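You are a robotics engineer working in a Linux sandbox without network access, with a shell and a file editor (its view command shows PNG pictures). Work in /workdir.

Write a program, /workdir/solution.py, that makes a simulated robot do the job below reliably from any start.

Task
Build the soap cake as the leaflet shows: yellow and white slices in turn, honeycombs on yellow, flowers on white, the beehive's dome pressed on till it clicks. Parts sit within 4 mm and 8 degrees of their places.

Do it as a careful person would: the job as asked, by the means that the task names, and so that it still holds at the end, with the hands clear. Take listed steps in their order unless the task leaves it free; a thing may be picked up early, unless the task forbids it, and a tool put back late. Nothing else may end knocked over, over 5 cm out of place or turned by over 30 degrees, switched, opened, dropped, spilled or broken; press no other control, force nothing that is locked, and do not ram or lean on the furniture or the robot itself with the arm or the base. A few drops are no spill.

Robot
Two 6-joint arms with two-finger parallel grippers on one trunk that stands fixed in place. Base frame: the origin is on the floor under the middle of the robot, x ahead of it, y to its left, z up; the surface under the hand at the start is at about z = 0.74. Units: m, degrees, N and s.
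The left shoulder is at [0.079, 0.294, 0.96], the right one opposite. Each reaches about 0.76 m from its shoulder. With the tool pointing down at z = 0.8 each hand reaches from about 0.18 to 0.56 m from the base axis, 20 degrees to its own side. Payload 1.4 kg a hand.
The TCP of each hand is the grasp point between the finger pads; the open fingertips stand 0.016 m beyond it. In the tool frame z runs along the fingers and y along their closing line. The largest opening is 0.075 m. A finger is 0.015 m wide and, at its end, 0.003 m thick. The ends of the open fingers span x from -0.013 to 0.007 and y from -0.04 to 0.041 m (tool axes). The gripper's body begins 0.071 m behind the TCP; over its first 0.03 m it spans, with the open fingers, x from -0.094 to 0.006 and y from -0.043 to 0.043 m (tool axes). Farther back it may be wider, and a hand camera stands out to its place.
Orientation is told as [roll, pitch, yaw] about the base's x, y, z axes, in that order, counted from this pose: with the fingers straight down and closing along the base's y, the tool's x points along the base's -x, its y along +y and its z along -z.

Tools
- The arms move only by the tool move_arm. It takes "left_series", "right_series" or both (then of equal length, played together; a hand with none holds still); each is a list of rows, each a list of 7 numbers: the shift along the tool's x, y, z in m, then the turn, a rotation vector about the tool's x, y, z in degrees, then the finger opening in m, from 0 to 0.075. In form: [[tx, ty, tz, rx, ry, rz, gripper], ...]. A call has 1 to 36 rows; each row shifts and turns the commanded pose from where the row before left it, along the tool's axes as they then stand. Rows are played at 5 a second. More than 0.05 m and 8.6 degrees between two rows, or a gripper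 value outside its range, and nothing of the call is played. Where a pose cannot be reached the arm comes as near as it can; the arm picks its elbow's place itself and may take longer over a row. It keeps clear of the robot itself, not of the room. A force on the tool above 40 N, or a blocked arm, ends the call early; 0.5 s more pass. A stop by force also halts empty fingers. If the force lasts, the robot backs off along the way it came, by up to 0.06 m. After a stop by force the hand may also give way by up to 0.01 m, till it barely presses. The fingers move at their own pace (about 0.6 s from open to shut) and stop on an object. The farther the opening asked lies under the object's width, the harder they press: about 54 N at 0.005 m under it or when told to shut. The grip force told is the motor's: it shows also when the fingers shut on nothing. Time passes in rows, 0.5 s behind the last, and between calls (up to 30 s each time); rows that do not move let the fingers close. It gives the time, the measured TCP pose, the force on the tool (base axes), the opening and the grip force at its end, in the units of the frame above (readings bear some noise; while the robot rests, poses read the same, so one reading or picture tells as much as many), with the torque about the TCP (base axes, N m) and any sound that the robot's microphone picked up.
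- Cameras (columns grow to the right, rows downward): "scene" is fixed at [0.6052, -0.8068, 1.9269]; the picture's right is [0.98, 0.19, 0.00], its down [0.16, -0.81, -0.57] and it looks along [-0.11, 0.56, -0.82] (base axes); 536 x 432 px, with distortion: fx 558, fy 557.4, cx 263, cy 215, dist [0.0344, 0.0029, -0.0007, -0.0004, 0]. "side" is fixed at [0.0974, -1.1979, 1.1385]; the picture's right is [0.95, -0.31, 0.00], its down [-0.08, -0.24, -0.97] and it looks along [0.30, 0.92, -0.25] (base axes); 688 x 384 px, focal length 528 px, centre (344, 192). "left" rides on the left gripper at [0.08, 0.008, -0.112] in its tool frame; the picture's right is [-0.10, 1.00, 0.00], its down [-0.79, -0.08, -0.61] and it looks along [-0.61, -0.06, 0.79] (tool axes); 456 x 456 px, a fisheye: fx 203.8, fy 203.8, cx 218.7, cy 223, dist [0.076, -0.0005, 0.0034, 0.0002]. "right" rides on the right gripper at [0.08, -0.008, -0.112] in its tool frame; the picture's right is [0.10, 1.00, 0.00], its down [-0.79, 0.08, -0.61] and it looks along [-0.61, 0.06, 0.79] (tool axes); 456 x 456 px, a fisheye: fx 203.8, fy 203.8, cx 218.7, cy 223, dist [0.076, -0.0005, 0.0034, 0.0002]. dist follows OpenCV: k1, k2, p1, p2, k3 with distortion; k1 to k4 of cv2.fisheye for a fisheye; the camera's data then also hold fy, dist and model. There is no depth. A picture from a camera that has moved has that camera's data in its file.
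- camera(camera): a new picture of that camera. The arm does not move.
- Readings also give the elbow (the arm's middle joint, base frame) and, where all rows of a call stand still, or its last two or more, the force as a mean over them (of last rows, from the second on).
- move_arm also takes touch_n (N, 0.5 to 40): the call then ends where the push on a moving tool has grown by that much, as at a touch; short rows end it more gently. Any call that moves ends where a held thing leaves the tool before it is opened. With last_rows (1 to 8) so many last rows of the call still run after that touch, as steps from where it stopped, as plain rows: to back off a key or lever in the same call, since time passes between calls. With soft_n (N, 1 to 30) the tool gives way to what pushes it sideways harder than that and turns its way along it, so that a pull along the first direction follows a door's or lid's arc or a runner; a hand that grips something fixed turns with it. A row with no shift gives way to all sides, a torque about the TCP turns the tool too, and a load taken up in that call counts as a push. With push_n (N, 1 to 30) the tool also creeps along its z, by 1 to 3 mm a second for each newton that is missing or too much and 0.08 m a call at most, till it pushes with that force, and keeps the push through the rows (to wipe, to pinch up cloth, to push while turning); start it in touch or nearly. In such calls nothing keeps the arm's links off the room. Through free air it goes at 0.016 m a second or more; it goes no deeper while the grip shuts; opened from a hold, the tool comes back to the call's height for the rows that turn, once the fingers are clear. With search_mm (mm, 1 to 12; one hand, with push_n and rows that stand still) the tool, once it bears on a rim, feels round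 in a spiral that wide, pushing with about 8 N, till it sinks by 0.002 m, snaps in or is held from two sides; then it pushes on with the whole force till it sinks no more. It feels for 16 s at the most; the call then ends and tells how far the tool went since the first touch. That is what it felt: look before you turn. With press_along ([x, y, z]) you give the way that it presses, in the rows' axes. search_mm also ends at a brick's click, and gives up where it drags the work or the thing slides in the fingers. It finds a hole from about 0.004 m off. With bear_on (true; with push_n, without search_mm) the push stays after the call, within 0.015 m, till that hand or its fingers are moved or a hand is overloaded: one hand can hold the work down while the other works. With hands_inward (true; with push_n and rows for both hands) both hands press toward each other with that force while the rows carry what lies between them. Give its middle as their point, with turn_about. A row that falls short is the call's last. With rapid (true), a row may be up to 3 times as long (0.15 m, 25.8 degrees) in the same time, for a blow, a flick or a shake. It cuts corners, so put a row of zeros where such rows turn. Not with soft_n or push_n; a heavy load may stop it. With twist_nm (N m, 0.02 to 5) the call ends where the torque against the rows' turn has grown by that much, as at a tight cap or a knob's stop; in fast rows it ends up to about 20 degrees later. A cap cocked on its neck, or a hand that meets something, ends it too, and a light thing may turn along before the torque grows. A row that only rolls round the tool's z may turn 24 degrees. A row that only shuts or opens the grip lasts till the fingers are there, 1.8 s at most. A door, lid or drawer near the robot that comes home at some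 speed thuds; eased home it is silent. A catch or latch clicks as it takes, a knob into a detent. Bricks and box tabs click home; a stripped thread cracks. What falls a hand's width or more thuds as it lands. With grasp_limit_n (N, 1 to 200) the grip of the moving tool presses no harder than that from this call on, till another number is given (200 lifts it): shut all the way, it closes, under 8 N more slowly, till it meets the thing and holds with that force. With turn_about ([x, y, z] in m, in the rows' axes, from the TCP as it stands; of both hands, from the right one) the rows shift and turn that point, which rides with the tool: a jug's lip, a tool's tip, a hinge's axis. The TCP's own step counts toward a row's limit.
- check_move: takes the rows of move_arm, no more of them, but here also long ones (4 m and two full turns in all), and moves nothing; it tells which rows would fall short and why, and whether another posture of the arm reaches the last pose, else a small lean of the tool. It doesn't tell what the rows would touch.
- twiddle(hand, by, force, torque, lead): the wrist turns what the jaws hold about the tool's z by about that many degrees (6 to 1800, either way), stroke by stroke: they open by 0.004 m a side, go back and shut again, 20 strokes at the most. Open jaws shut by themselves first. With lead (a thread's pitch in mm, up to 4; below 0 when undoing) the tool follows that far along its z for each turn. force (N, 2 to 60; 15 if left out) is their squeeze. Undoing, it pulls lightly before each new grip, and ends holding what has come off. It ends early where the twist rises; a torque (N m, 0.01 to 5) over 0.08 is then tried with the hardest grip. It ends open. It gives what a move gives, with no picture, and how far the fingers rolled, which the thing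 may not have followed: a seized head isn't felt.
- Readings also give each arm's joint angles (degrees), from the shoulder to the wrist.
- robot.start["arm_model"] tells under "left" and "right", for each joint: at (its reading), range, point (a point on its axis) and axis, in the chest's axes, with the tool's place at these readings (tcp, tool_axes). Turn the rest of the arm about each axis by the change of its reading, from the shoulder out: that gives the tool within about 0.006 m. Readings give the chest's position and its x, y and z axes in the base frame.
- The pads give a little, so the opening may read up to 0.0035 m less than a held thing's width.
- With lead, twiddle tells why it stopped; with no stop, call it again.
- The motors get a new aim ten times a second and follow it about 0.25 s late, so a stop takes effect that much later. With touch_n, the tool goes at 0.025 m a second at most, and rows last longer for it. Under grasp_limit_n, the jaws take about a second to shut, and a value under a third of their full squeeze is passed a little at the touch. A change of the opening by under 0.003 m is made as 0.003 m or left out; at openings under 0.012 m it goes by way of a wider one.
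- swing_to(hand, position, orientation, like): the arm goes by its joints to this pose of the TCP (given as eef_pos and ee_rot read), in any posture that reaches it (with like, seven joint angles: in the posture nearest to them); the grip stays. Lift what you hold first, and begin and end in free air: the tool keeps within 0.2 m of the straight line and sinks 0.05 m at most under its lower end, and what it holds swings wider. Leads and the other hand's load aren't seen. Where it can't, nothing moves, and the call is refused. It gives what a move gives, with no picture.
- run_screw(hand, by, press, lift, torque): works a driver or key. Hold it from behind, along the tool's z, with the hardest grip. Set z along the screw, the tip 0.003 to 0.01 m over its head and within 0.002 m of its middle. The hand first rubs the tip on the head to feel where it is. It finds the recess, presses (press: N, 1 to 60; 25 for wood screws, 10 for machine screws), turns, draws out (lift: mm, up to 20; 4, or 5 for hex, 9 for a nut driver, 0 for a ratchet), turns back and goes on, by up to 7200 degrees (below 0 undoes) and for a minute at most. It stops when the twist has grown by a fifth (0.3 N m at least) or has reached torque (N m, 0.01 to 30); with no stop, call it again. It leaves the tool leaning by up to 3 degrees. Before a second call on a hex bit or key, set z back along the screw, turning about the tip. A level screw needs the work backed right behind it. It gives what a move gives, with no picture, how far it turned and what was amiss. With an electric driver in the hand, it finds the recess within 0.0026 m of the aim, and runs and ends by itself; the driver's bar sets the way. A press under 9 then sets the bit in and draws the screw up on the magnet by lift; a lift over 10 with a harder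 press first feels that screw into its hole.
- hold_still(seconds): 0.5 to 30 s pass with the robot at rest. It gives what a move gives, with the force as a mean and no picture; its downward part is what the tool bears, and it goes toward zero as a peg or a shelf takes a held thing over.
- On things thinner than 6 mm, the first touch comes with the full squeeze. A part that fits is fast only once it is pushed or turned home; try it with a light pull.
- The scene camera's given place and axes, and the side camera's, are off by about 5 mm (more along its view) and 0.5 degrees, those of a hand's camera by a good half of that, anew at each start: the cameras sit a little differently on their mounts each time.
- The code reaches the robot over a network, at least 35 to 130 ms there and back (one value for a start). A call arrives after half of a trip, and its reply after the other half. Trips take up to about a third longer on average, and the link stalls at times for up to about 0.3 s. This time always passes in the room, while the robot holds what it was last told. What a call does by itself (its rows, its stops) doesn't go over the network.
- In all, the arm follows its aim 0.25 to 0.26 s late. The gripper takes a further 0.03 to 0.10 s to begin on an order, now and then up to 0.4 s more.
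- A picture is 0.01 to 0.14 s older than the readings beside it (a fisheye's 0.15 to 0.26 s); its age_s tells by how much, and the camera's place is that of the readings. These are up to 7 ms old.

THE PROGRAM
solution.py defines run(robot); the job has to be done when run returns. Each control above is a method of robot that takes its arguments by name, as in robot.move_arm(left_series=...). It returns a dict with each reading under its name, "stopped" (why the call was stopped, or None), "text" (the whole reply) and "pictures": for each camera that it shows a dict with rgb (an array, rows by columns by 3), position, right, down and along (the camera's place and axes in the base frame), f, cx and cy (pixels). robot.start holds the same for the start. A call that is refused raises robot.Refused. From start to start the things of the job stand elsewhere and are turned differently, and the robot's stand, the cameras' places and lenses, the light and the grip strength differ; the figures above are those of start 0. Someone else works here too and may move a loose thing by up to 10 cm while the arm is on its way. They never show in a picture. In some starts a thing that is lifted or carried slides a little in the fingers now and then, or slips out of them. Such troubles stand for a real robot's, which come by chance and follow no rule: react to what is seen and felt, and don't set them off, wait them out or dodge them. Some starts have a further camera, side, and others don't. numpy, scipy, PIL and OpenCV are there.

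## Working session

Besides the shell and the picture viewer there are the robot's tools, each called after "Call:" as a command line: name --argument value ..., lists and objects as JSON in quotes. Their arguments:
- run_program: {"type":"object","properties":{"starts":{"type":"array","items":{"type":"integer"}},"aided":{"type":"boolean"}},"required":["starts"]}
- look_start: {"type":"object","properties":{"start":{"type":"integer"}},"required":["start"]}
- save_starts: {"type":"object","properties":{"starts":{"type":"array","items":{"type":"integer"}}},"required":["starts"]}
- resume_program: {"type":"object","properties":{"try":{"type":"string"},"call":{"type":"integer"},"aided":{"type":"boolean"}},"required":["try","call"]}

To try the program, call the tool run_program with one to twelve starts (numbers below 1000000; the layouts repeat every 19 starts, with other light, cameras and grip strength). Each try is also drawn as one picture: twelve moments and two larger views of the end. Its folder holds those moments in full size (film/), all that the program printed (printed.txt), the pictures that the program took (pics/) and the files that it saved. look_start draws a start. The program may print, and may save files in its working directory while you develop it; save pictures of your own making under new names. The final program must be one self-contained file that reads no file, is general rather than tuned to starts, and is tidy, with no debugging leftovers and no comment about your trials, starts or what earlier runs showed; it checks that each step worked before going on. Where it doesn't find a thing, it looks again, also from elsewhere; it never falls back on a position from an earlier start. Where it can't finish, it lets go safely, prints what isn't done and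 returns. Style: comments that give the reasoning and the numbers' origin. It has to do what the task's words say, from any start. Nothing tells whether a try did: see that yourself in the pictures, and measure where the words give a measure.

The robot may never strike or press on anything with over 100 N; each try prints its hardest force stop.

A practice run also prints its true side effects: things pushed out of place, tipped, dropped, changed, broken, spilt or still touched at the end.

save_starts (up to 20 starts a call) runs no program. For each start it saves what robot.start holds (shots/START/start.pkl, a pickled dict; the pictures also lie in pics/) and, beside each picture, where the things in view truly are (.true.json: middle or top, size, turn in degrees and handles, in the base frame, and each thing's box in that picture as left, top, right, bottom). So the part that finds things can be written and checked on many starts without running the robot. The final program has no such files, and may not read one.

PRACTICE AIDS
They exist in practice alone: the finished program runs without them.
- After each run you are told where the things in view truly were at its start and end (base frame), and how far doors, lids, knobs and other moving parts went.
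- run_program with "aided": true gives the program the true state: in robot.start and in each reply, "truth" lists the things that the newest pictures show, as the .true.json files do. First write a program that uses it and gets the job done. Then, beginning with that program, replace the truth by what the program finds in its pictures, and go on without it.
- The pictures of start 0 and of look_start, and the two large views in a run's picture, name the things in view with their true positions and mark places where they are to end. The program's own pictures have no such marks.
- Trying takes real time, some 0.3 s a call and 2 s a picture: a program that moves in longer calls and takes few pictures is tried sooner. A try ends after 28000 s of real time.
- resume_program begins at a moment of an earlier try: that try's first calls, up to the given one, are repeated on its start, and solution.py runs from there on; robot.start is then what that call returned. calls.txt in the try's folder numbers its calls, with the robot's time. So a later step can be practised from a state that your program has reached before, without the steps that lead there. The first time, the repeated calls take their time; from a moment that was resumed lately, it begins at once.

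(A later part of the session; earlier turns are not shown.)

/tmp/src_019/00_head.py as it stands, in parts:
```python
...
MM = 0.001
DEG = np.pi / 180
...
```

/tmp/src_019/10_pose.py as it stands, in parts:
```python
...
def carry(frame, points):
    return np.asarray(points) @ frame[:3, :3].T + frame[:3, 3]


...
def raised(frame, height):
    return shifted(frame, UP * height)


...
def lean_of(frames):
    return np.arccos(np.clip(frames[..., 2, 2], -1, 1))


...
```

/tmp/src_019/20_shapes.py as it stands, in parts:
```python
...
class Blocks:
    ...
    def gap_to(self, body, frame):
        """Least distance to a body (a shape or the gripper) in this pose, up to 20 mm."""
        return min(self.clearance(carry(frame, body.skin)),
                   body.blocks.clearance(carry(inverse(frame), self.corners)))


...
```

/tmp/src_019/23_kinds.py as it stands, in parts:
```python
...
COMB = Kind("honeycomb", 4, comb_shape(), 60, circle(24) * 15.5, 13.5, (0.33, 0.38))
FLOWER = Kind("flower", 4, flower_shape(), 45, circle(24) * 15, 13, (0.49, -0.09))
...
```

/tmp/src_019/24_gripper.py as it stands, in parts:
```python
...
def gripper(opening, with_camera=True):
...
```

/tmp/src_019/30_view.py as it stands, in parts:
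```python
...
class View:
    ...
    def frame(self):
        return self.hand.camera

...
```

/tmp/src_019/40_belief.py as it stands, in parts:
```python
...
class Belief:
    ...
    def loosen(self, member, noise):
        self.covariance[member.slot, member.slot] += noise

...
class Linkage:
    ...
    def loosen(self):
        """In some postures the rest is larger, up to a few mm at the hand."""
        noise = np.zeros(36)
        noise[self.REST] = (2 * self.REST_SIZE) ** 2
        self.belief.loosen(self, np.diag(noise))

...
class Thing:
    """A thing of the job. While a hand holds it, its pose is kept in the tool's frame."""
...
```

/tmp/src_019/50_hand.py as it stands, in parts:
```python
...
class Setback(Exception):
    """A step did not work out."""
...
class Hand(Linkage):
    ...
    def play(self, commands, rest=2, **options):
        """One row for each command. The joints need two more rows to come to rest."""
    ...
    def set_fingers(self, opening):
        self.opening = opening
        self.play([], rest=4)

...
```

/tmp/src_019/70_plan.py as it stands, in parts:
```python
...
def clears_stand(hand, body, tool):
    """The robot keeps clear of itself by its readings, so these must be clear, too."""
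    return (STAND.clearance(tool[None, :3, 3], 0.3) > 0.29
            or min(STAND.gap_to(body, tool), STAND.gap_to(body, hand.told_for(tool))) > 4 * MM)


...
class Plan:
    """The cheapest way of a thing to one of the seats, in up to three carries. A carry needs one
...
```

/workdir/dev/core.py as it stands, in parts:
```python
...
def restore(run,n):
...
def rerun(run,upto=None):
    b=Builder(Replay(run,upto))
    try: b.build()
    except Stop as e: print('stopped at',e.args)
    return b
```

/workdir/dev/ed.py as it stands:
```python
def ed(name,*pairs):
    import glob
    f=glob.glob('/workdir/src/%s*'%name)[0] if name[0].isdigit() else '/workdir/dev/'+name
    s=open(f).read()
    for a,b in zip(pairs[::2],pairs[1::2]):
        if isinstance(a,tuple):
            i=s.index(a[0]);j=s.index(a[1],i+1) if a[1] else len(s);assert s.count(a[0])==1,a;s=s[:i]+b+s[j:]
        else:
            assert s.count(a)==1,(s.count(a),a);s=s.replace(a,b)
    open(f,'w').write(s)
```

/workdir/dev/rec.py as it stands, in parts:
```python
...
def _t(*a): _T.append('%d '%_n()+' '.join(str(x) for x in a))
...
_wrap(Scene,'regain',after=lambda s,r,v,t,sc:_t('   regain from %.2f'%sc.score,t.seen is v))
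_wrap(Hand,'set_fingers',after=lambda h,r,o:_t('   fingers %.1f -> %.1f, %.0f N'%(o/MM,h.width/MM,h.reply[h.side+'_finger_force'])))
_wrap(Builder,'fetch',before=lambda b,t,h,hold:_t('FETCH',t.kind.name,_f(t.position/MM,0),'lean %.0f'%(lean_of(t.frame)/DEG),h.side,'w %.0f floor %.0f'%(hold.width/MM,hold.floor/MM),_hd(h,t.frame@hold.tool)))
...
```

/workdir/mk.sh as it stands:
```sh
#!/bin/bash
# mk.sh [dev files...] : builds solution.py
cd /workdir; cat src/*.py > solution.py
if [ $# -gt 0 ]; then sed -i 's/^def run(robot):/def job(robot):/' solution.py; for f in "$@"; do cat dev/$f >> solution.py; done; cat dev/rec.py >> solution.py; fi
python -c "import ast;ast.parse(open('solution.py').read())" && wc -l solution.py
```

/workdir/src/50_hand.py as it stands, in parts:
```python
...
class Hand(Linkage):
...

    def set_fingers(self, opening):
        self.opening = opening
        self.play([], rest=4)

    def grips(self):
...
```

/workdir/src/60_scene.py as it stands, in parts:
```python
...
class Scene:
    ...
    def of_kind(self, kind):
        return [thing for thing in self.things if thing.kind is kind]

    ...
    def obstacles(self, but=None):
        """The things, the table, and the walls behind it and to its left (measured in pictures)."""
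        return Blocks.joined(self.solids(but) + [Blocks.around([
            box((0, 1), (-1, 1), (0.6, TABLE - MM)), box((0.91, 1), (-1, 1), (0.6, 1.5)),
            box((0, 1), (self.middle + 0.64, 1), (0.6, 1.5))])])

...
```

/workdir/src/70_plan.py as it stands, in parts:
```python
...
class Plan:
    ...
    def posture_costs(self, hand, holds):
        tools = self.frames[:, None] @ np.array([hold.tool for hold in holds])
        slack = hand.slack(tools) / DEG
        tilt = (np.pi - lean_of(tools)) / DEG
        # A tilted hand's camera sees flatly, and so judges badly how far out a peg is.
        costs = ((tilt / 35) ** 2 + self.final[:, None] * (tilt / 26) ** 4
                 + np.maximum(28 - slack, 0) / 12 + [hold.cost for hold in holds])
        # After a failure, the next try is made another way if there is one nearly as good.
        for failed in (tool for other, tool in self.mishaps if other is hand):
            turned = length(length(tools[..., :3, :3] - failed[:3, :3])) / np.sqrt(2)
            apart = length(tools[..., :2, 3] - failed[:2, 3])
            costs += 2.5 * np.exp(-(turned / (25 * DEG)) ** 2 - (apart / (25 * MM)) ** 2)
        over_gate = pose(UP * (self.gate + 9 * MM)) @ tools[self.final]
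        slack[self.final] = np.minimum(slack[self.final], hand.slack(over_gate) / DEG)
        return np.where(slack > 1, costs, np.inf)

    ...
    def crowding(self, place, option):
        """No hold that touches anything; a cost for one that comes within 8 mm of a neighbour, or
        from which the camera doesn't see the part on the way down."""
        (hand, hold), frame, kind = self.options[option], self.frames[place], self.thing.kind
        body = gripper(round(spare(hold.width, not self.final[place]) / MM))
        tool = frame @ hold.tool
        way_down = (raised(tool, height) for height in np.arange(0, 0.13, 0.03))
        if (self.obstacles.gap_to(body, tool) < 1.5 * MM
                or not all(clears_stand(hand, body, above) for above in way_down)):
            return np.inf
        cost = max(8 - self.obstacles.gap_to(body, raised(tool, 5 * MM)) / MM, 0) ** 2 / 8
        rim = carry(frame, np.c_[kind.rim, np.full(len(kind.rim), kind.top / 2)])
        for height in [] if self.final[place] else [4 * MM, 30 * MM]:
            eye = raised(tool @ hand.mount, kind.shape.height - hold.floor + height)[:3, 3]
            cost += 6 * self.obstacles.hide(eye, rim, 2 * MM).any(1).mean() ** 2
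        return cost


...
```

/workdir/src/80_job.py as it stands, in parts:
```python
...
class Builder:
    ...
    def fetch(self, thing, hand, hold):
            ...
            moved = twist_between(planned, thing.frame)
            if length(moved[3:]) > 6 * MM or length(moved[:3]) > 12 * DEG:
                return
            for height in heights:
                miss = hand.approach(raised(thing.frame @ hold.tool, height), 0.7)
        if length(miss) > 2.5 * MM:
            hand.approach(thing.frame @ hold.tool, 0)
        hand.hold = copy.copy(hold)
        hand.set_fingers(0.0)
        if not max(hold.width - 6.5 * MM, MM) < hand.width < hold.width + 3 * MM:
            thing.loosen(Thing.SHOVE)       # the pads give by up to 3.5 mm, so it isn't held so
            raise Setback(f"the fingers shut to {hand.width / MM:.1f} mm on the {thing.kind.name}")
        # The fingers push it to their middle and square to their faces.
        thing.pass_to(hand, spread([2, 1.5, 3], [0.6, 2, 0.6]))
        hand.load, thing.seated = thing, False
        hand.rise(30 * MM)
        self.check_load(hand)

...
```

```bash
cd /workdir/dev && python - <<'E'
from ed import ed
ed('50',"""    def set_fingers(self, opening):
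        self.opening = opening
        self.play([], rest=4)
""","""    def set_fingers(self, opening, **options):
        self.opening = opening
        self.play([], rest=4, **options)
""")
ed('80',("        hand.set_fingers(0.0)\n","        # The fingers push it to their middle"),"""        for force in (10, 200):     # gently first: a round part that is met off centre shoots away
            hand.set_fingers(0.0, grasp_limit_n=force)
            if not max(hold.width - 6.5 * MM, MM) < hand.width < hold.width + 5 * MM:
                thing.loosen(Thing.SHOVE)       # the pads give by up to 3.5 mm, so it isn't held so
                raise Setback(f"the fingers shut to {hand.width / MM:.0f} mm on the {thing.kind.name}")
""")
ed('70',"""        costs = ((tilt / 35) ** 2 + self.final[:, None] * (tilt / 26) ** 4
                 + np.maximum(28 - slack, 0) / 12 + [hold.cost for hold in holds])
""","""        # Within 10 degrees of a stop there is no room left to lead the hand against friction.
        costs = ((tilt / 35) ** 2 + self.final[:, None] * (tilt / 26) ** 4
                 + np.maximum(28 - slack, 0) / 12 + np.maximum(10 - slack, 0) / 3
                 + [hold.cost for hold in holds])
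""",("        if (self.obstacles.gap_to(body, tool) < 1.5 * MM","        rim = carry(frame"),"""        gap, higher = (self.obstacles.gap_to(body, raised(tool, up * MM)) / MM for up in (0, 5))
        if gap < 1.5 or not all(clears_stand(hand, body, above) for above in way_down):
            return np.inf
        cost = 3 * max(2.6 - gap, 0) + max(8 - higher, 0) ** 2 / 8
""")
ed('rec.py',"lambda h,r,o:_t('   fingers","lambda h,r,o,**k:_t('   fingers")
E
cd /workdir; awk 'length>100{print FILENAME": "FNR}' src/*; grep -n "def fetch" -A36 src/80_job.py | tail -22; cat dev/p5.py | head -30
```

```text
src/80_job.py: 153
143-                return
144-            for height in heights:
145-                miss = hand.approach(raised(thing.frame @ hold.tool, height), 0.7)
146-        if length(miss) > 2.5 * MM:
147-            hand.approach(thing.frame @ hold.tool, 0)
148-        hand.hold = copy.copy(hold)
149-        for force in (10, 200):     # gently first: a round part that is met off centre shoots away
150-            hand.set_fingers(0.0, grasp_limit_n=force)
151-            if not max(hold.width - 6.5 * MM, MM) < hand.width < hold.width + 5 * MM:
152-                thing.loosen(Thing.SHOVE)       # the pads give by up to 3.5 mm, so it isn't held so
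153-                raise Setback(f"the fingers shut to {hand.width / MM:.0f} mm on the {thing.kind.name}")
154-        # The fingers push it to their middle and square to their faces.
155-        thing.pass_to(hand, spread([2, 1.5, 3], [0.6, 2, 0.6]))
156-        hand.load, thing.seated = thing, False
157-        hand.rise(30 * MM)
158-        self.check_load(hand)
159-
160-    def check_load(self, hand):
161-        """Measures anew how the load sits in the fingers, and where all around it stands."""
162-        thing, plate = hand.load, self.scene.plate.position
163-        thing.loosen(spread(0.5, 0.2))
164-        view = self.look(hand)
from core import *
def held_state(run,n):
    b=restore(run,n);V=cviews(run)[n];h=[x for x in b.hands if x.side==V['side']][0]
    k=[i for i,t in enumerate(V['things']) if t[3]][0];t=b.scene.things[k]
    h.take_reading(V['tool']);t.local=inverse(h.tool)@t.local;t.holder=h;h.load=t;h.hold=copy.copy(HOLDS[t.kind][0]);h.hold.tool=inverse(t.local);b.active=h
    return b,h,t
if __name__=='__main__':
    b,h,t=held_state('018_start39',519)
    T=h.hold.tool;print('camera over foot',carry(T,[(x*MM,0,z*MM) for x,z in CAMERA])[:,2].min()/MM,'tips',carry(T,[(x*MM,0,15*MM) for x in(-4.4,6.2)])[:,2].min()/MM,'tilt',180-lean_of(T)/DEG)
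    p=Plan(b.scene,t,[b.seats[11]]);print(p.cost,len(free_spots(b.scene,t.kind)))
    if p.cost<99: print(p.seat.frame[:3,3],p.spin)
```

```bash
cd /workdir/dev && python - <<'E'
from ed import ed
ed('80',("            if not max(hold.width - 6.5","        # The fingers push it to their middle"),"""        if not max(hold.width - 6.5 * MM, MM) < hand.width < hold.width + 3 * MM:
            thing.loosen(Thing.SHOVE)       # the pads give by up to 3.5 mm, so it isn't held so
            raise Setback(f"the fingers shut to {hand.width / MM:.1f} mm on the {thing.kind.name}")
""")
E
cd /workdir; awk 'length>100{print FILENAME": "FNR}' src/*
cd dev; cat r1.py | head -20; timeout 500 python - <<'E'
from core import *
b=rerun('019_start57',44)
print([(t.kind.name[:6],(t.position/MM).round(),t.trust,round(lean_of(t.frame)/DEG)) for t in b.scene.things if t.kind is COMB])
b=restore('019_start58',685)
f=[t for t in b.scene.of_kind(FLOWER) if not t.seated]
b=restore('019_start58',673);f=[t for t in b.scene.of_kind(FLOWER) if not t.seated]
p=Plan(b.scene,f[0],[s for s in b.seats if s.part is None]);print(p.cost,p.hand.side,p.seat.frame[:3,3])
E
cd ..; ./mk.sh x_none.py
```

```text
from core import *
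def sreplay(run,upto,verbose=True):
    log=cload(run);sc=Scene(Dummy(log[0][2]));H={h.side:h for h in sc.hands}
    for n,(name,kw,r) in enumerate(log[:upto]):
        if name=='camera':
            h=H[kw['camera']];p={**r['pictures'][h.side],'rgb':rgb(run,n)};h.take_reading(h.told_camera(p)@inverse(h.told_mount));v=View(p,h);t=time.time();sc.study(v)
            if verbose: print(n,h.side[0],h.tied,sc.plate and (sc.plate.position/MM,sc.plate.trust),bool(sc.leaflet),' '.join(''.join(str(t.trust) for t in sc.of_kind(k)) or '-' for k in PARTS),'%.1fs'%(time.time()-t))
        elif n and 'left_eef_pos' in r:
            for h in H.values(): h.take_reply(r)
            if any(r[s+'_width']<.07 for s in H): break
    return sc
if __name__=='__main__':
    run=sys.argv[1];sc=sreplay(run,int(sys.argv[2]));T=truth0(int(run.split('start')[1])%19);E=[]
    for t in T:
        if t['name'] in KN:
            F=tframe(t);c=sc.of_kind(KN[t['name']])
            if c: b=min(c,key=lambda b:length(b.position-F[:3,3]));E.append((b.position-F[:3,3])/MM)
    print(np.array(E).round(1).tolist())
stopped at (21, 'swing_to')
[('honeyc', array([525., 194., 745.]), 4, 1), ('honeyc', array([ 583., -190.,  743.]), 0, 17), ('honeyc', array([ 502., -303.,  744.]), 0, 1), ('honeyc', array([ 371., -377.,  742.]), 0, 2)]
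2144 solution.py
Traceback (most recent call last):
  File "<stdin>", line 6, in <module>
  File "/workdir/dev/core.py", line 99, in restore
    b=Builder(Dummy(cload(run)[0][2]));V=cviews(run)[n]
                                         ~~~~~~~~~~~^^^
KeyError: 673
```

```bash
cd /workdir/dev && python - <<'E'
from core import *
b=restore('019_start58',672);f=[t for t in b.scene.of_kind(FLOWER) if not t.seated]
p=Plan(b.scene,f[0],[s for s in b.seats if s.part is None]);T=p.seat.frame@p.spin@p.hold.tool;print(p.cost,p.hand.side,p.seat.frame[:3,3],p.obstacles.gap_to(gripper(38),T)/MM)
E
cp -r /workdir/src /tmp/src_020
```

```text
4.639170133969252 left [0.44 0.31 0.79] 3.2461881160683603
```

Call:
run_program --starts '[76,78,79,83,85,88,90,93]'

```text
start 76: the program ran to its end; ended at 1372 s after 821 calls; force stops 0; side effects: none; picture: runs/020_start76/film.png
truly, at the start (base frame, m): cake plate middle [0.49, 0.055, 0.752], turned -90.0 degrees; soap honeycomb middle [0.369, -0.378, 0.747], turned 26.0 degrees; goat milk soap slice middle [0.425, 0.303, 0.773], turned 138.0 degrees; soap flower middle [0.2, 0.022, 0.747], turned 180.0 degrees; turmeric soap slice middle [0.625, 0.318, 0.773], turned 94.0 degrees; turmeric soap slice middle [0.295, 0.207, 0.767], turned -101.0 degrees; soap honeycomb middle [0.5, -0.303, 0.753], turned -151.0 degrees; goat milk soap slice middle [0.648, 0.105, 0.767], turned 174.0 degrees; goat milk soap slice middle [0.551, 0.429, 0.773], turned 71.0 degrees; turmeric soap slice middle [0.514, 0.31, 0.773], turned 180.0 degrees; soap honeycomb middle [0.528, 0.193, 0.753], turned 134.0 degrees; goat milk soap slice middle [0.485, 0.526, 0.767], turned -73.0 degrees; soap flower middle [0.407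, -0.124, 0.753], turned -24.0 degrees; soap flower middle [0.48, -0.235, 0.753], turned -96.0 degrees; turmeric soap slice middle [0.754, 0.43, 0.767], turned -114.0 degrees; soap honeycomb middle [0.583, -0.191, 0.753], turned 177.0 degrees
truly, at the end (base frame, m): cake plate middle [0.49, 0.055, 0.752], turned -90.0 degrees; soap honeycomb middle [0.49, -0.006, 0.803], turned -150.0 degrees; goat milk soap slice middle [0.531, 0.096, 0.781], turned 45.0 degrees; soap flower middle [0.534, 0.098, 0.803], turned -90.0 degrees; turmeric soap slice middle [0.491, 0.113, 0.781], turned 89.0 degrees; turmeric soap slice middle [0.49, -0.003, 0.781], turned -90.0 degrees; soap honeycomb middle [0.491, 0.117, 0.803], turned -90.0 degrees; goat milk soap slice middle [0.531, 0.014, 0.781], turned -45.0 degrees; goat milk soap slice middle [0.449, 0.097, 0.781], turned 135.0 degrees; turmeric soap slice middle [0.433, 0.056, 0.781], turned 180.0 degrees; soap honeycomb middle [0.43, 0.056, 0.803], turned -60.0 degrees; goat milk soap slice middle [0.449, 0.014, 0.781], turned -136.0 degrees; soap flower middle [0.447, 0.011, 0.803], turned -90.0 degrees; soap flower middle [0.534, 0.012, 0.803], turned -90.0 degrees; turmeric soap slice middle [0.548, 0.055, 0.781], turned 0.0 degrees; soap honeycomb middle [0.552, 0.055, 0.803], turned -60.0 degrees
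the yellow slice is not seen where it was
no hold takes the small ring to its place
the honeycomb is not seen where it was
the cake is complete
real 1849 cpu 207 calls 822 seated 20

start 78: the program ran to its end; ended at 1658 s after 1014 calls; force stops 0; side effects: none; picture: runs/020_start78/film.png
truly, at the start (base frame, m): cake plate middle [0.49, -0.045, 0.752], turned -90.0 degrees; soap honeycomb middle [0.594, -0.258, 0.751], turned 167.0 degrees; goat milk soap slice middle [0.421, 0.12, 0.773], turned 0.0 degrees; soap flower middle [0.625, -0.318, 0.747], turned 160.0 degrees; turmeric soap slice middle [0.388, 0.286, 0.773], turned -15.0 degrees; turmeric soap slice middle [0.307, 0.162, 0.767], turned -113.0 degrees; soap honeycomb middle [0.496, -0.481, 0.747], turned 102.0 degrees; goat milk soap slice middle [0.508, 0.113, 0.773], turned -38.0 degrees; goat milk soap slice middle [0.664, 0.436, 0.767], turned -109.0 degrees; turmeric soap slice middle [0.514, 0.21, 0.773], turned 180.0 degrees; soap honeycomb middle [0.669, -0.115, 0.747], turned -45.0 degrees; goat milk soap slice middle [0.514, 0.364, 0.771], turned 61.0 degrees; soap flower middle [0.282, -0.025, 0.747], turned -21.0 degrees; soap flower middle [0.485, -0.337, 0.753], turned -95.0 degrees; turmeric soap slice middle [0.654, 0.218, 0.771], turned -64.0 degrees; soap honeycomb middle [0.403, -0.388, 0.753], turned -95.0 degrees
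truly, at the end (base frame, m): cake plate middle [0.49, -0.045, 0.752], turned -90.0 degrees; soap honeycomb middle [0.491, 0.016, 0.803], turned 90.0 degrees; goat milk soap slice middle [0.448, -0.004, 0.781], turned 135.0 degrees; soap flower middle [0.533, -0.002, 0.803], turned -179.0 degrees; turmeric soap slice middle [0.49, 0.013, 0.781], turned 90.0 degrees; turmeric soap slice middle [0.49, -0.102, 0.781], turned -90.0 degrees; soap honeycomb middle [0.49, -0.106, 0.803], turned -30.0 degrees; goat milk soap slice middle [0.449, -0.087, 0.781], turned -135.0 degrees; goat milk soap slice middle [0.531, -0.086, 0.781], turned -45.0 degrees; turmeric soap slice middle [0.434, -0.045, 0.781], turned 180.0 degrees; soap honeycomb middle [0.552, -0.046, 0.803], turned -120.0 degrees; goat milk soap slice middle [0.531, -0.005, 0.781], turned 45.0 degrees; soap flower middle [0.533, -0.089, 0.803], turned -90.0 degrees; soap flower middle [0.446, -0.09, 0.803], turned -90.0 degrees; turmeric soap slice middle [0.548, -0.046, 0.781], turned 0.0 degrees; soap honeycomb middle [0.431, -0.045, 0.803], turned -60.0 degrees
the left arm stopped: stopped in row 13 (left hand): the held thing left the tool; the commanded pose is now the measured one
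the left arm stopped: stopped in row 10 (left hand): the held thing left the tool; the commanded pose is now the measured one
the left arm stopped: stopped in row 5 (left hand): the held thing left the tool; the commanded pose is now the measured one
the left arm stopped: stopped in row 7 (left hand): the held thing left the tool; the commanded pose is now the measured one
no hold takes the honeycomb to its place
the cake is complete
real 2090 cpu 252 calls 1015 seated 20

start 79: the program ran to its end; ended at 1146 s after 669 calls; force stops 0; side effects: none; picture: runs/020_start79/film.png
truly, at the start (base frame, m): cake plate middle [0.49, 0.055, 0.752], turned -90.0 degrees; soap honeycomb middle [0.721, -0.246, 0.747], turned 97.0 degrees; goat milk soap slice middle [0.421, 0.22, 0.773], turned 0.0 degrees; soap flower middle [0.58, -0.266, 0.753], turned 83.0 degrees; turmeric soap slice middle [0.505, 0.392, 0.773], turned -60.0 degrees; turmeric soap slice middle [0.307, 0.209, 0.767], turned 22.0 degrees; soap honeycomb middle [0.332, -0.076, 0.747], turned -96.0 degrees; goat milk soap slice middle [0.385, 0.302, 0.773], turned -3.0 degrees; goat milk soap slice middle [0.623, 0.449, 0.772], turned -123.0 degrees; turmeric soap slice middle [0.514, 0.31, 0.773], turned 180.0 degrees; soap honeycomb middle [0.426, -0.227, 0.753], turned -41.0 degrees; goat milk soap slice middle [0.409, 0.522, 0.767], turned -114.0 degrees; soap flower middle [0.392, -0.305, 0.753], turned 44.0 degrees; soap flower middle [0.485, -0.237, 0.753], turned -95.0 degrees; turmeric soap slice middle [0.515, 0.213, 0.773], turned 76.0 degrees; soap honeycomb middle [0.623, -0.135, 0.747], turned 57.0 degrees
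truly, at the end (base frame, m): cake plate middle [0.49, 0.055, 0.752], turned -90.0 degrees; soap honeycomb middle [0.489, 0.117, 0.803], turned 30.0 degrees; goat milk soap slice middle [0.53, 0.095, 0.781], turned 45.0 degrees; soap flower middle [0.58, -0.266, 0.753], turned 83.0 degrees; turmeric soap slice middle [0.49, -0.002, 0.781], turned -90.0 degrees; turmeric soap slice middle [0.49, 0.113, 0.781], turned 90.0 degrees; soap honeycomb middle [0.429, 0.055, 0.803], turned 120.0 degrees; goat milk soap slice middle [0.449, 0.096, 0.781], turned 136.0 degrees; goat milk soap slice middle [0.531, 0.014, 0.781], turned -45.0 degrees; turmeric soap slice middle [0.433, 0.055, 0.781], turned 180.0 degrees; soap honeycomb middle [0.49, -0.005, 0.803], turned -29.0 degrees; goat milk soap slice middle [0.45, 0.014, 0.781], turned -135.0 degrees; soap flower middle [0.392, -0.305, 0.753], turned 44.0 degrees; soap flower middle [0.485, -0.237, 0.753], turned -95.0 degrees; turmeric soap slice middle [0.549, 0.055, 0.781], turned 0.0 degrees; soap honeycomb middle [0.175, 0.007, 0.747], turned 153.0 degrees
the honeycomb is not seen where it was
no hold takes the honeycomb to its place
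no hold takes the honeycomb to its place
no hold takes the honeycomb to its place
no hold takes the honeycomb to its place
no hold takes the honeycomb to its place
no hold takes the honeycomb to its place
no hold takes the honeycomb to its place
no hold takes the honeycomb to its place
no hold takes the honeycomb to its place
not in place: honeycomb, flower, flower, flower, flower
Traceback (most recent call last):
  File "solution.py", line 2139, in run
    try: job(r)
         ~~~^^^
  File "solution.py", line 2072, in job
    builder.build()
    ~~~~~~~~~~~~~^^
  File "solution.py", line 2048, in build
    self.recover(setback)
    ~~~~~~~~~~~~^^^^^^^^^
  File "solution.py", line 2094, in new
    if before: before(s,*a,**k)
               ~~~~~~^^^^^^^^^^
  File "solution.py", line 2134, in <lambda>
    _wrap(Builder,'recover',before=lambda b,*a:(_t('SETBACK',a[0],'' if isinstance(a[0],Setback) else ''.join(_tb.format_exception(a[0]))),_K.append(1),len(_K)==_MAXK+1 and 1/0))
                                                                                                                                                                             ~^~
ZeroDivisionError: division by zero

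real 1446 cpu 188 calls 670 seated 15

start 83: the program ran to its end; ended at 1543 s after 955 calls; force stops 0; side effects: none; picture: runs/020_start83/film.png
truly, at the start (base frame, m): cake plate middle [0.49, -0.045, 0.752], turned -90.0 degrees; soap honeycomb middle [0.281, -0.064, 0.747], turned -105.0 degrees; goat milk soap slice middle [0.522, 0.4, 0.767], turned 171.0 degrees; soap flower middle [0.263, -0.26, 0.747], turned -70.0 degrees; turmeric soap slice middle [0.402, 0.416, 0.767], turned -71.0 degrees; turmeric soap slice middle [0.312, 0.143, 0.767], turned 166.0 degrees; soap honeycomb middle [0.412, -0.256, 0.753], turned 177.0 degrees; goat milk soap slice middle [0.608, 0.127, 0.773], turned -56.0 degrees; goat milk soap slice middle [0.7, 0.373, 0.767], turned 26.0 degrees; turmeric soap slice middle [0.513, 0.21, 0.773], turned -180.0 degrees; soap honeycomb middle [0.545, -0.194, 0.753], turned 98.0 degrees; goat milk soap slice middle [0.513, 0.3, 0.773], turned -175.0 degrees; soap flower middle [0.685, -0.358, 0.747], turned 174.0 degrees; soap flower middle [0.485, -0.337, 0.753], turned -95.0 degrees; turmeric soap slice middle [0.424, 0.224, 0.773], turned -46.0 degrees; soap honeycomb middle [0.345, -0.103, 0.747], turned 133.0 degrees
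truly, at the end (base frame, m): cake plate middle [0.49, -0.045, 0.752], turned -90.0 degrees; soap honeycomb middle [0.49, -0.107, 0.803], turned -150.0 degrees; goat milk soap slice middle [0.45, -0.004, 0.781], turned 135.0 degrees; soap flower middle [0.533, -0.087, 0.803], turned -90.0 degrees; turmeric soap slice middle [0.548, -0.046, 0.781], turned -1.0 degrees; turmeric soap slice middle [0.432, -0.046, 0.781], turned -180.0 degrees; soap honeycomb middle [0.491, 0.016, 0.803], turned 30.0 degrees; goat milk soap slice middle [0.53, -0.085, 0.781], turned -45.0 degrees; goat milk soap slice middle [0.532, -0.004, 0.781], turned 44.0 degrees; turmeric soap slice middle [0.49, 0.012, 0.781], turned 90.0 degrees; soap honeycomb middle [0.552, -0.046, 0.803], turned 0.0 degrees; goat milk soap slice middle [0.449, -0.085, 0.781], turned -135.0 degrees; soap flower middle [0.534, -0.001, 0.803], turned 180.0 degrees; soap flower middle [0.447, -0.001, 0.803], turned 90.0 degrees; turmeric soap slice middle [0.49, -0.103, 0.781], turned -90.0 degrees; soap honeycomb middle [0.428, -0.046, 0.803], turned -120.0 degrees
the cake is complete
real 2001 cpu 200 calls 956 seated 20

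start 85: the program ran to its end; ended at 1588 s after 959 calls; force stops 0; side effects: none; picture: runs/020_start85/film.png
truly, at the start (base frame, m): cake plate middle [0.492, 0.011, 0.752], turned -90.0 degrees; soap honeycomb middle [0.619, -0.155, 0.747], turned 103.0 degrees; goat milk soap slice middle [0.441, 0.256, 0.773], turned 179.0 degrees; soap flower middle [0.456, -0.474, 0.747], turned 126.0 degrees; turmeric soap slice middle [0.376, 0.373, 0.772], turned -97.0 degrees; turmeric soap slice middle [0.299, 0.154, 0.767], turned 58.0 degrees; soap honeycomb middle [0.271, -0.318, 0.747], turned 16.0 degrees; goat milk soap slice middle [0.567, 0.177, 0.773], turned -164.0 degrees; goat milk soap slice middle [0.718, 0.384, 0.767], turned -91.0 degrees; turmeric soap slice middle [0.514, 0.26, 0.773], turned 180.0 degrees; soap honeycomb middle [0.413, -0.197, 0.753], turned -66.0 degrees; goat milk soap slice middle [0.499, 0.451, 0.767], turned -170.0 degrees; soap flower middle [0.515, -0.367, 0.753], turned -98.0 degrees; soap flower middle [0.485, -0.287, 0.753], turned -95.0 degrees; turmeric soap slice middle [0.744, 0.291, 0.767], turned 73.0 degrees; soap honeycomb middle [0.758, -0.318, 0.747], turned 33.0 degrees
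truly, at the end (base frame, m): cake plate middle [0.492, 0.011, 0.752], turned -90.0 degrees; soap honeycomb middle [0.554, 0.011, 0.803], turned 120.0 degrees; goat milk soap slice middle [0.452, -0.029, 0.781], turned -136.0 degrees; soap flower middle [0.449, -0.031, 0.803], turned -136.0 degrees; turmeric soap slice middle [0.491, -0.046, 0.781], turned -90.0 degrees; turmeric soap slice middle [0.492, 0.07, 0.781], turned 90.0 degrees; soap honeycomb middle [0.432, 0.011, 0.803], turned -59.0 degrees; goat milk soap slice middle [0.532, 0.051, 0.781], turned 45.0 degrees; goat milk soap slice middle [0.532, -0.029, 0.781], turned -45.0 degrees; turmeric soap slice middle [0.436, 0.011, 0.781], turned -180.0 degrees; soap honeycomb middle [0.491, -0.05, 0.803], turned -31.0 degrees; goat milk soap slice middle [0.451, 0.052, 0.781], turned 136.0 degrees; soap flower middle [0.534, 0.053, 0.803], turned -89.0 degrees; soap flower middle [0.534, -0.032, 0.803], turned -91.0 degrees; turmeric soap slice middle [0.55, 0.011, 0.781], turned 0.0 degrees; soap honeycomb middle [0.492, 0.074, 0.803], turned -91.0 degrees
the left arm stopped: stopped in row 7 (left hand): the held thing left the tool; the commanded pose is now the measured one
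the right arm stopped: stopped in row 13 (right hand): the held thing left the tool; the commanded pose is now the measured one
the cake is complete
real 2010 cpu 250 calls 960 seated 20

start 88: the program ran to its end; ended at 448 s after 220 calls; force stops 10, the hardest at 58 N; side effects: cake slice4 is still touched; picture: runs/020_start88/film.png
truly, at the start (base frame, m): cake plate middle [0.49, 0.055, 0.752], turned -90.0 degrees; soap honeycomb middle [0.241, -0.34, 0.747], turned 16.0 degrees; goat milk soap slice middle [0.444, 0.525, 0.767], turned 51.0 degrees; soap flower middle [0.553, -0.168, 0.753], turned -60.0 degrees; turmeric soap slice middle [0.318, 0.293, 0.767], turned -29.0 degrees; turmeric soap slice middle [0.682, 0.514, 0.767], turned 31.0 degrees; soap honeycomb middle [0.514, -0.403, 0.747], turned -67.0 degrees; goat milk soap slice middle [0.514, 0.219, 0.773], turned 175.0 degrees; goat milk soap slice middle [0.608, 0.342, 0.773], turned 95.0 degrees; turmeric soap slice middle [0.514, 0.31, 0.773], turned 180.0 degrees; soap honeycomb middle [0.518, -0.29, 0.753], turned 151.0 degrees; goat milk soap slice middle [0.464, 0.403, 0.773], turned 172.0 degrees; soap flower middle [0.394, -0.18, 0.753], turned -12.0 degrees; soap flower middle [0.489, -0.232, 0.753], turned -95.0 degrees; turmeric soap slice middle [0.407, 0.215, 0.773], turned -15.0 degrees; soap honeycomb middle [0.223, -0.241, 0.747], turned 35.0 degrees
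truly, at the end (base frame, m): cake plate middle [0.49, 0.055, 0.752], turned -90.0 degrees; soap honeycomb middle [0.241, -0.34, 0.747], turned 16.0 degrees; goat milk soap slice middle [0.444, 0.525, 0.767], turned 51.0 degrees; soap flower middle [0.553, -0.168, 0.753], turned -60.0 degrees; turmeric soap slice middle [0.318, 0.293, 0.767], turned -29.0 degrees; turmeric soap slice middle [0.682, 0.514, 0.767], turned 31.0 degrees; soap honeycomb middle [0.514, -0.403, 0.747], turned -67.0 degrees; goat milk soap slice middle [0.494, 0.17, 0.775], turned 164.0 degrees; goat milk soap slice middle [0.608, 0.342, 0.773], turned 95.0 degrees; turmeric soap slice middle [0.325, -0.109, 0.767], turned -79.0 degrees; soap honeycomb middle [0.518, -0.29, 0.753], turned 151.0 degrees; goat milk soap slice middle [0.464, 0.403, 0.773], turned 172.0 degrees; soap flower middle [0.394, -0.18, 0.753], turned -12.0 degrees; soap flower middle [0.489, -0.232, 0.753], turned -95.0 degrees; turmeric soap slice middle [0.432, 0.055, 0.781], turned 179.0 degrees; soap honeycomb middle [0.223, -0.241, 0.747], turned 35.0 degrees
he yellow slice did not go down
the left arm stopped: stopped in row 5 (left hand): the force on the tool passed its limit at 42 N (the readings are from after the stop); the commanded pose is now the measured one
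the left arm stopped: stopped in row 4 (left hand): the force on the tool passed its limit at 42 N (the readings are from after the stop); the commanded pose is now the measured one
the left arm stopped: stopped in row 3 (left hand): the force on the tool passed its limit at 58 N (the readings are from after the stop); the commanded pose is now the measured one
the left arm stopped: stopped in row 4 (left hand): the force on the tool passed its limit at 49 N (the readings are from after the stop); the commanded pose is now the measured one
the left arm stopped: stopped in row 5 (left hand): the force on the tool passed its limit at 45 N (the readings are from after the stop); the commanded pose is now the measured one
the left arm stopped: stopped in row 4 (left hand): the force on the tool passed its limit at 51 N (the readings are from after the stop); the commanded pose is now the measured one
the yellow slice did not go down
the left arm stopped: stopped in row 5 (left hand): the force on the tool passed its limit at 46 N (the readings are from after the stop); the commanded pose is now the measured one
the job is given up
the job is given up
the job is given up
the job is given up
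not in place: yellow slice, white slice, yellow slice, white slice, white slice, yellow slice, white slice, hive base, big ring, small ring, dome, honeycomb, flower, honeycomb, flower, honeycomb, flower, honeycomb, flower
Traceback (most recent call last):
  File "solution.py", line 2139, in run
    try: job(r)
         ~~~^^^
  File "solution.py", line 2072, in job
    builder.build()
    ~~~~~~~~~~~~~^^
  File "solution.py", line 2048, in build
    self.recover(setback)
    ~~~~~~~~~~~~^^^^^^^^^
  File "solution.py", line 2094, in new
    if before: before(s,*a,**k)
               ~~~~~~^^^^^^^^^^
  File "solution.py", line 2134, in <lambda>
    _wrap(Builder,'recover',before=lambda b,*a:(_t('SETBACK',a[0],'' if isinstance(a[0],Setback) else ''.join(_tb.format_exception(a[0]))),_K.append(1),len(_K)==_MAXK+1 and 1/0))
                                                                                                                                                                             ~^~
ZeroDivisionError: division by zero

real 673 cpu 117 calls 221 seated 1

start 90: the program ran to its end; ended at 1515 s after 891 calls; force stops 0; side effects: none; picture: runs/020_start90/film.png
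truly, at the start (base frame, m): cake plate middle [0.459, -0.05, 0.752], turned -90.0 degrees; soap honeycomb middle [0.657, -0.132, 0.747], turned -157.0 degrees; goat milk soap slice middle [0.286, 0.177, 0.767], turned 134.0 degrees; soap flower middle [0.639, -0.212, 0.747], turned 129.0 degrees; turmeric soap slice middle [0.366, 0.408, 0.767], turned -99.0 degrees; turmeric soap slice middle [0.41, 0.322, 0.773], turned -69.0 degrees; soap honeycomb middle [0.711, -0.389, 0.747], turned 86.0 degrees; goat milk soap slice middle [0.514, 0.119, 0.773], turned 175.0 degrees; goat milk soap slice middle [0.766, 0.344, 0.767], turned -136.0 degrees; turmeric soap slice middle [0.514, 0.21, 0.773], turned 180.0 degrees; soap honeycomb middle [0.433, -0.345, 0.753], turned -13.0 degrees; goat milk soap slice middle [0.52, 0.345, 0.773], turned 132.0 degrees; soap flower middle [0.455, -0.517, 0.747], turned -32.0 degrees; soap flower middle [0.485, -0.337, 0.753], turned -95.0 degrees; turmeric soap slice middle [0.593, 0.21, 0.773], turned -5.0 degrees; soap honeycomb middle [0.207, -0.335, 0.747], turned 136.0 degrees
truly, at the end (base frame, m): cake plate middle [0.459, -0.05, 0.752], turned -90.0 degrees; soap honeycomb middle [0.459, 0.012, 0.803], turned -89.0 degrees; goat milk soap slice middle [0.418, -0.01, 0.781], turned 136.0 degrees; soap flower middle [0.503, -0.093, 0.803], turned 179.0 degrees; turmeric soap slice middle [0.459, 0.008, 0.781], turned 91.0 degrees; turmeric soap slice middle [0.46, -0.107, 0.781], turned -90.0 degrees; soap honeycomb middle [0.521, -0.05, 0.803], turned 120.0 degrees; goat milk soap slice middle [0.418, -0.092, 0.781], turned -134.0 degrees; goat milk soap slice middle [0.5, -0.091, 0.781], turned -45.0 degrees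; turmeric soap slice middle [0.401, -0.05, 0.781], turned -179.0 degrees; soap honeycomb middle [0.397, -0.051, 0.803], turned 120.0 degrees; goat milk soap slice middle [0.499, -0.009, 0.781], turned 45.0 degrees; soap flower middle [0.501, -0.007, 0.803], turned 89.0 degrees; soap flower middle [0.416, -0.008, 0.803], turned 1.0 degrees; turmeric soap slice middle [0.518, -0.051, 0.781], turned 0.0 degrees; soap honeycomb middle [0.46, -0.111, 0.803], turned 151.0 degrees
no hold takes the small ring to its place
the cake is complete
real 1875 cpu 238 calls 892 seated 20

start 93: the program ran to its end; ended at 1494 s after 925 calls; force stops 0; side effects: none; picture: runs/020_start93/film.png
truly, at the start (base frame, m): cake plate middle [0.49, -0.095, 0.752], turned -90.0 degrees; soap honeycomb middle [0.419, -0.532, 0.747], turned -136.0 degrees; goat milk soap slice middle [0.601, 0.164, 0.773], turned -145.0 degrees; soap flower middle [0.741, -0.349, 0.747], turned 13.0 degrees; turmeric soap slice middle [0.38, 0.247, 0.773], turned 140.0 degrees; turmeric soap slice middle [0.421, 0.16, 0.773], turned 5.0 degrees; soap honeycomb middle [0.262, -0.149, 0.747], turned -154.0 degrees; goat milk soap slice middle [0.513, 0.07, 0.773], turned 175.0 degrees; goat milk soap slice middle [0.475, 0.264, 0.773], turned 20.0 degrees; turmeric soap slice middle [0.514, 0.16, 0.773], turned -180.0 degrees; soap honeycomb middle [0.328, -0.226, 0.747], turned 51.0 degrees; goat milk soap slice middle [0.628, 0.359, 0.767], turned -27.0 degrees; soap flower middle [0.464, -0.444, 0.753], turned 48.0 degrees; soap flower middle [0.485, -0.387, 0.753], turned -95.0 degrees; turmeric soap slice middle [0.299, 0.135, 0.767], turned -11.0 degrees; soap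 honeycomb middle [0.305, -0.462, 0.747], turned -84.0 degrees
truly, at the end (base frame, m): cake plate middle [0.49, -0.095, 0.752], turned -90.0 degrees; soap honeycomb middle [0.429, -0.096, 0.803], turned -61.0 degrees; goat milk soap slice middle [0.449, -0.137, 0.781], turned -135.0 degrees; soap flower middle [0.533, -0.053, 0.803], turned -90.0 degrees; turmeric soap slice middle [0.549, -0.096, 0.781], turned -1.0 degrees; turmeric soap slice middle [0.49, -0.038, 0.781], turned 90.0 degrees; soap honeycomb middle [0.553, -0.096, 0.803], turned 120.0 degrees; goat milk soap slice middle [0.448, -0.055, 0.781], turned 135.0 degrees; goat milk soap slice middle [0.532, -0.136, 0.781], turned -45.0 degrees; turmeric soap slice middle [0.432, -0.096, 0.781], turned 180.0 degrees; soap honeycomb middle [0.491, -0.034, 0.803], turned 150.0 degrees; goat milk soap slice middle [0.531, -0.055, 0.781], turned 45.0 degrees; soap flower middle [0.446, -0.053, 0.803], turned 135.0 degrees; soap flower middle [0.447, -0.14, 0.803], turned -135.0 degrees; turmeric soap slice middle [0.49, -0.152, 0.781], turned -90.0 degrees; soap honeycomb middle [0.489, -0.156, 0.803], turned -30.0 degrees
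the yellow slice is not seen where it was
the cake is complete
real 1877 cpu 209 calls 926 seated 20
```

```bash
cd /workdir; grep -v "END" runs/020_start88/trace.txt | awk '$1>=85' | cut -c1-135 | head -90
```

```text
85 SETBACK the left arm stopped: stopped in row 6 (left hand): the held thing left the tool; the commanded pose is now the measured one
86  DELIVER seat 2 [485 113 754] head 24 tilt 8 slack 38
88    regain from 0.24 False
88   distrust white slice [506 218 746] 5 -> -1
88    held False moved [0.1 0.1 -0.4 -0.0 0.4 -1.7]
89     z 109.6 miss [1.2 -1.6 -1.5] lead [1.1 -1.5 -1.4] F [-4 3 -1]
90     z 101.6 miss [0.8 -0.8 0.3] lead [1.6 -1.9 -1.2] F [0 -0 0]
91    regain from 0.13 False
91    held False moved [-0.0 0.0 0.0 0.0 0.1 0.1]
92     z 95.6 miss [-0.3 -0.1 -0.5] lead [1.4 -2.0 -1.4] F [0 0 0]
93     z 87.6 miss [-1.7 0.2 -0.6] lead [0.9 -1.9 -1.6] F [-0 -0 1]
94     z 74.6 miss [-6.2 5.0 -8.3] lead [-0.9 -0.4 -3.4] F [2 -2 14]
94    sunk False [-6.2 5.0 -30.3]
96    regain from 0.26 False
96    held False moved [-0.0 0.0 0.0 0.0 0.0 0.0]
97     z 109.6 miss [2.0 2.4 -1.1] lead [1.8 2.1 -1.0] F [2 -1 -0]
98     z 101.6 miss [-0.6 -0.5 -1.8] lead [1.4 1.8 -2.1] F [-2 -0 0]
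99    regain from 0.33 False
99    held False moved [0.0 0.0 -0.0 -0.0 -0.0 -0.0]
100     z 95.6 miss [-0.5 -0.4 1.2] lead [1.2 1.6 -1.5] F [-0 1 0]
101     z 87.6 miss [0.2 -0.7 -0.0] lead [1.2 1.4 -1.5] F [-0 -0 -0]
102     z 74.6 miss [-1.3 0.1 -7.1] lead [0.8 1.5 -3.3] F [-3 2 10]
102    sunk False [-1.3 0.1 -29.1]
104    regain from 0.27 False
104    held False moved [0.0 0.0 -0.0 -0.0 -0.0 -0.0]
104 SETBACK the yellow slice did not go down 
105  DELIVER spot [340 -40 740] head -40 tilt 8 slack 45
107    regain from 0.27 False
107    held False moved [-0.0 -0.0 -0.0 0.0 -0.0 0.0]
108     z 55.6 miss [-0.9 -2.4 -9.6] lead [-0.8 -2.2 -5.4] F [1 1 10]
109     z 47.6 miss [-0.3 -3.3 -8.9] lead [-1.0 -4.2 -9.0] F [-1 3 23]
110    regain from 0.26 False
110    held False moved [-0.0 -0.0 -0.0 -0.0 0.2 0.3]
111     z 41.9 miss [1.1 -5.9 -9.9] lead [-0.5 -7.1 -12.0] F [-1 3 31]
112     z 56.9 miss [-1.3 -2.5 0.5] lead [-0.5 -7.1 -12.0] F [2 2 23]
113     z 47.9 miss [-0.3 -4.2 -6.5] lead [-0.6 -9.7 -14.0] F [-0 2 29]
114    regain from 0.23 False
114    held False moved [0.0 0.0 -0.0 -0.1 -0.1 0.0]
116 SETBACK the left arm stopped: stopped in row 5 (left hand): the force on the tool passed its limit at 42 N (the readings are from a
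117  DELIVER seat 2 [485 113 754] head 23 tilt 8 slack 38
119    regain from 0.27 False
119    held False moved [0.0 0.0 0.0 -0.0 -0.1 -0.1]
120     z 109.8 miss [1.0 1.4 -2.8] lead [0.9 1.2 -2.5] F [1 -1 0]
121     z 101.8 miss [0.4 -0.9 1.6] lead [1.1 0.7 -1.6] F [2 -1 0]
122    regain from 0.28 False
122    held False moved [-0.0 0.0 0.0 0.0 0.1 0.0]
123     z 95.9 miss [-1.0 -0.4 -1.6] lead [0.6 0.5 -2.4] F [-1 1 0]
124     z 87.9 miss [1.2 -0.8 -0.1] lead [1.0 0.2 -2.4] F [-0 -0 1]
125     z 74.9 miss [1.7 -0.9 -2.4] lead [1.5 -0.1 -3.1] F [-5 2 5]
126     z 74.9 miss [2.0 -0.2 -2.0] lead [1.5 -0.1 -4.1] F [-3 2 8]
127     z 66.9 miss [0.4 -0.2 -8.0] lead [1.7 -0.1 -7.7] F [2 1 20]
128    regain from 0.28 False
128    held False moved [-0.0 -0.0 0.0 -0.0 0.0 0.1]
129     z 61.0 miss [1.8 -2.5 -11.3] lead [2.6 -1.4 -10.7] F [-2 3 29]
130     z 76.0 miss [-1.0 -0.7 -1.2] lead [2.6 -1.4 -10.7] F [-2 3 16]
131     z 67.0 miss [0.5 -1.5 -7.5] lead [2.9 -2.3 -14.0] F [-1 3 28]
132    regain from 0.29 False
132    held False moved [-0.0 0.0 0.0 0.0 0.2 0.2]
133     z 61.2 miss [2.0 -2.8 -9.7] lead [3.9 -3.7 -14.0] F [-0 2 35]
134     z 76.2 miss [-1.6 -0.7 -1.8] lead [3.9 -3.7 -14.0] F [-3 4 24]
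135     z 67.2 miss [1.8 -2.2 -5.2] lead [5.0 -5.0 -14.0] F [1 3 30]
136    regain from 0.29 False
136    unsettle yellow slice [423 54 754] seated
136    held False moved [0.0 0.0 -0.0 -0.0 -0.0 -0.0]
138 SETBACK the left arm stopped: stopped in row 4 (left hand): the force on the tool passed its limit at 42 N (the readings are from a
139  DELIVER spot [260 100 740] head -45 tilt 8 slack 44
141    regain from 0.22 False
141    held False moved [0.0 -0.0 0.0 -0.0 -0.1 -0.1]
142     z 56.1 miss [3.7 -3.7 -3.2] lead [3.3 -3.3 -2.9] F [0 -1 10]
143     z 48.1 miss [5.0 -7.8 -6.1] lead [6.3 -6.9 -6.5] F [-5 1 33]
144    regain from 0.23 False
144    unsettle yellow slice [423 53 755] seated
144    held False moved [-0.0 -0.0 0.0 0.0 0.0 0.0]
146 SETBACK the left arm stopped: stopped in row 3 (left hand): the force on the tool passed its limit at 58 N (the readings are from a
147  DELIVER spot [340 140 740] head -91 tilt 8 slack 31
149    regain from 0.21 False
149    held False moved [0.0 -0.0 0.0 -0.0 -0.1 -0.1]
150     z 56.0 miss [2.6 -0.7 -2.7] lead [2.4 -0.7 -2.5] F [-1 -2 12]
151     z 48.0 miss [5.2 -1.5 -5.4] lead [5.5 -1.6 -5.7] F [-6 -2 29]
152    regain from 0.21 False
152    unsettle yellow slice [316 290 740] 
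152    held False moved [-0.0 0.0 -0.0 0.0 0.0 0.0]
154 SETBACK the left arm stopped: stopped in row 4 (left hand): the force on the tool passed its limit at 49 N (the readings are from a
155  DELIVER spot [240 160 740] head -52 tilt 8 slack 31
157    regain from 0.21 False
157    held False moved [0.0 0.0 0.0 -0.0 0.0 0.0]
158     z 56.0 miss [1.5 -1.3 -2.5] lead [1.4 -1.2 -2.3] F [-3 1 9]
160 SETBACK the left arm stopped: stopped in row 5 (left hand): the force on the tool passed its limit at 45 N (the readings are from a
161  DELIVER spot [320 120 740] head -25 tilt 8 slack 55
163    regain from 0.18 False
```

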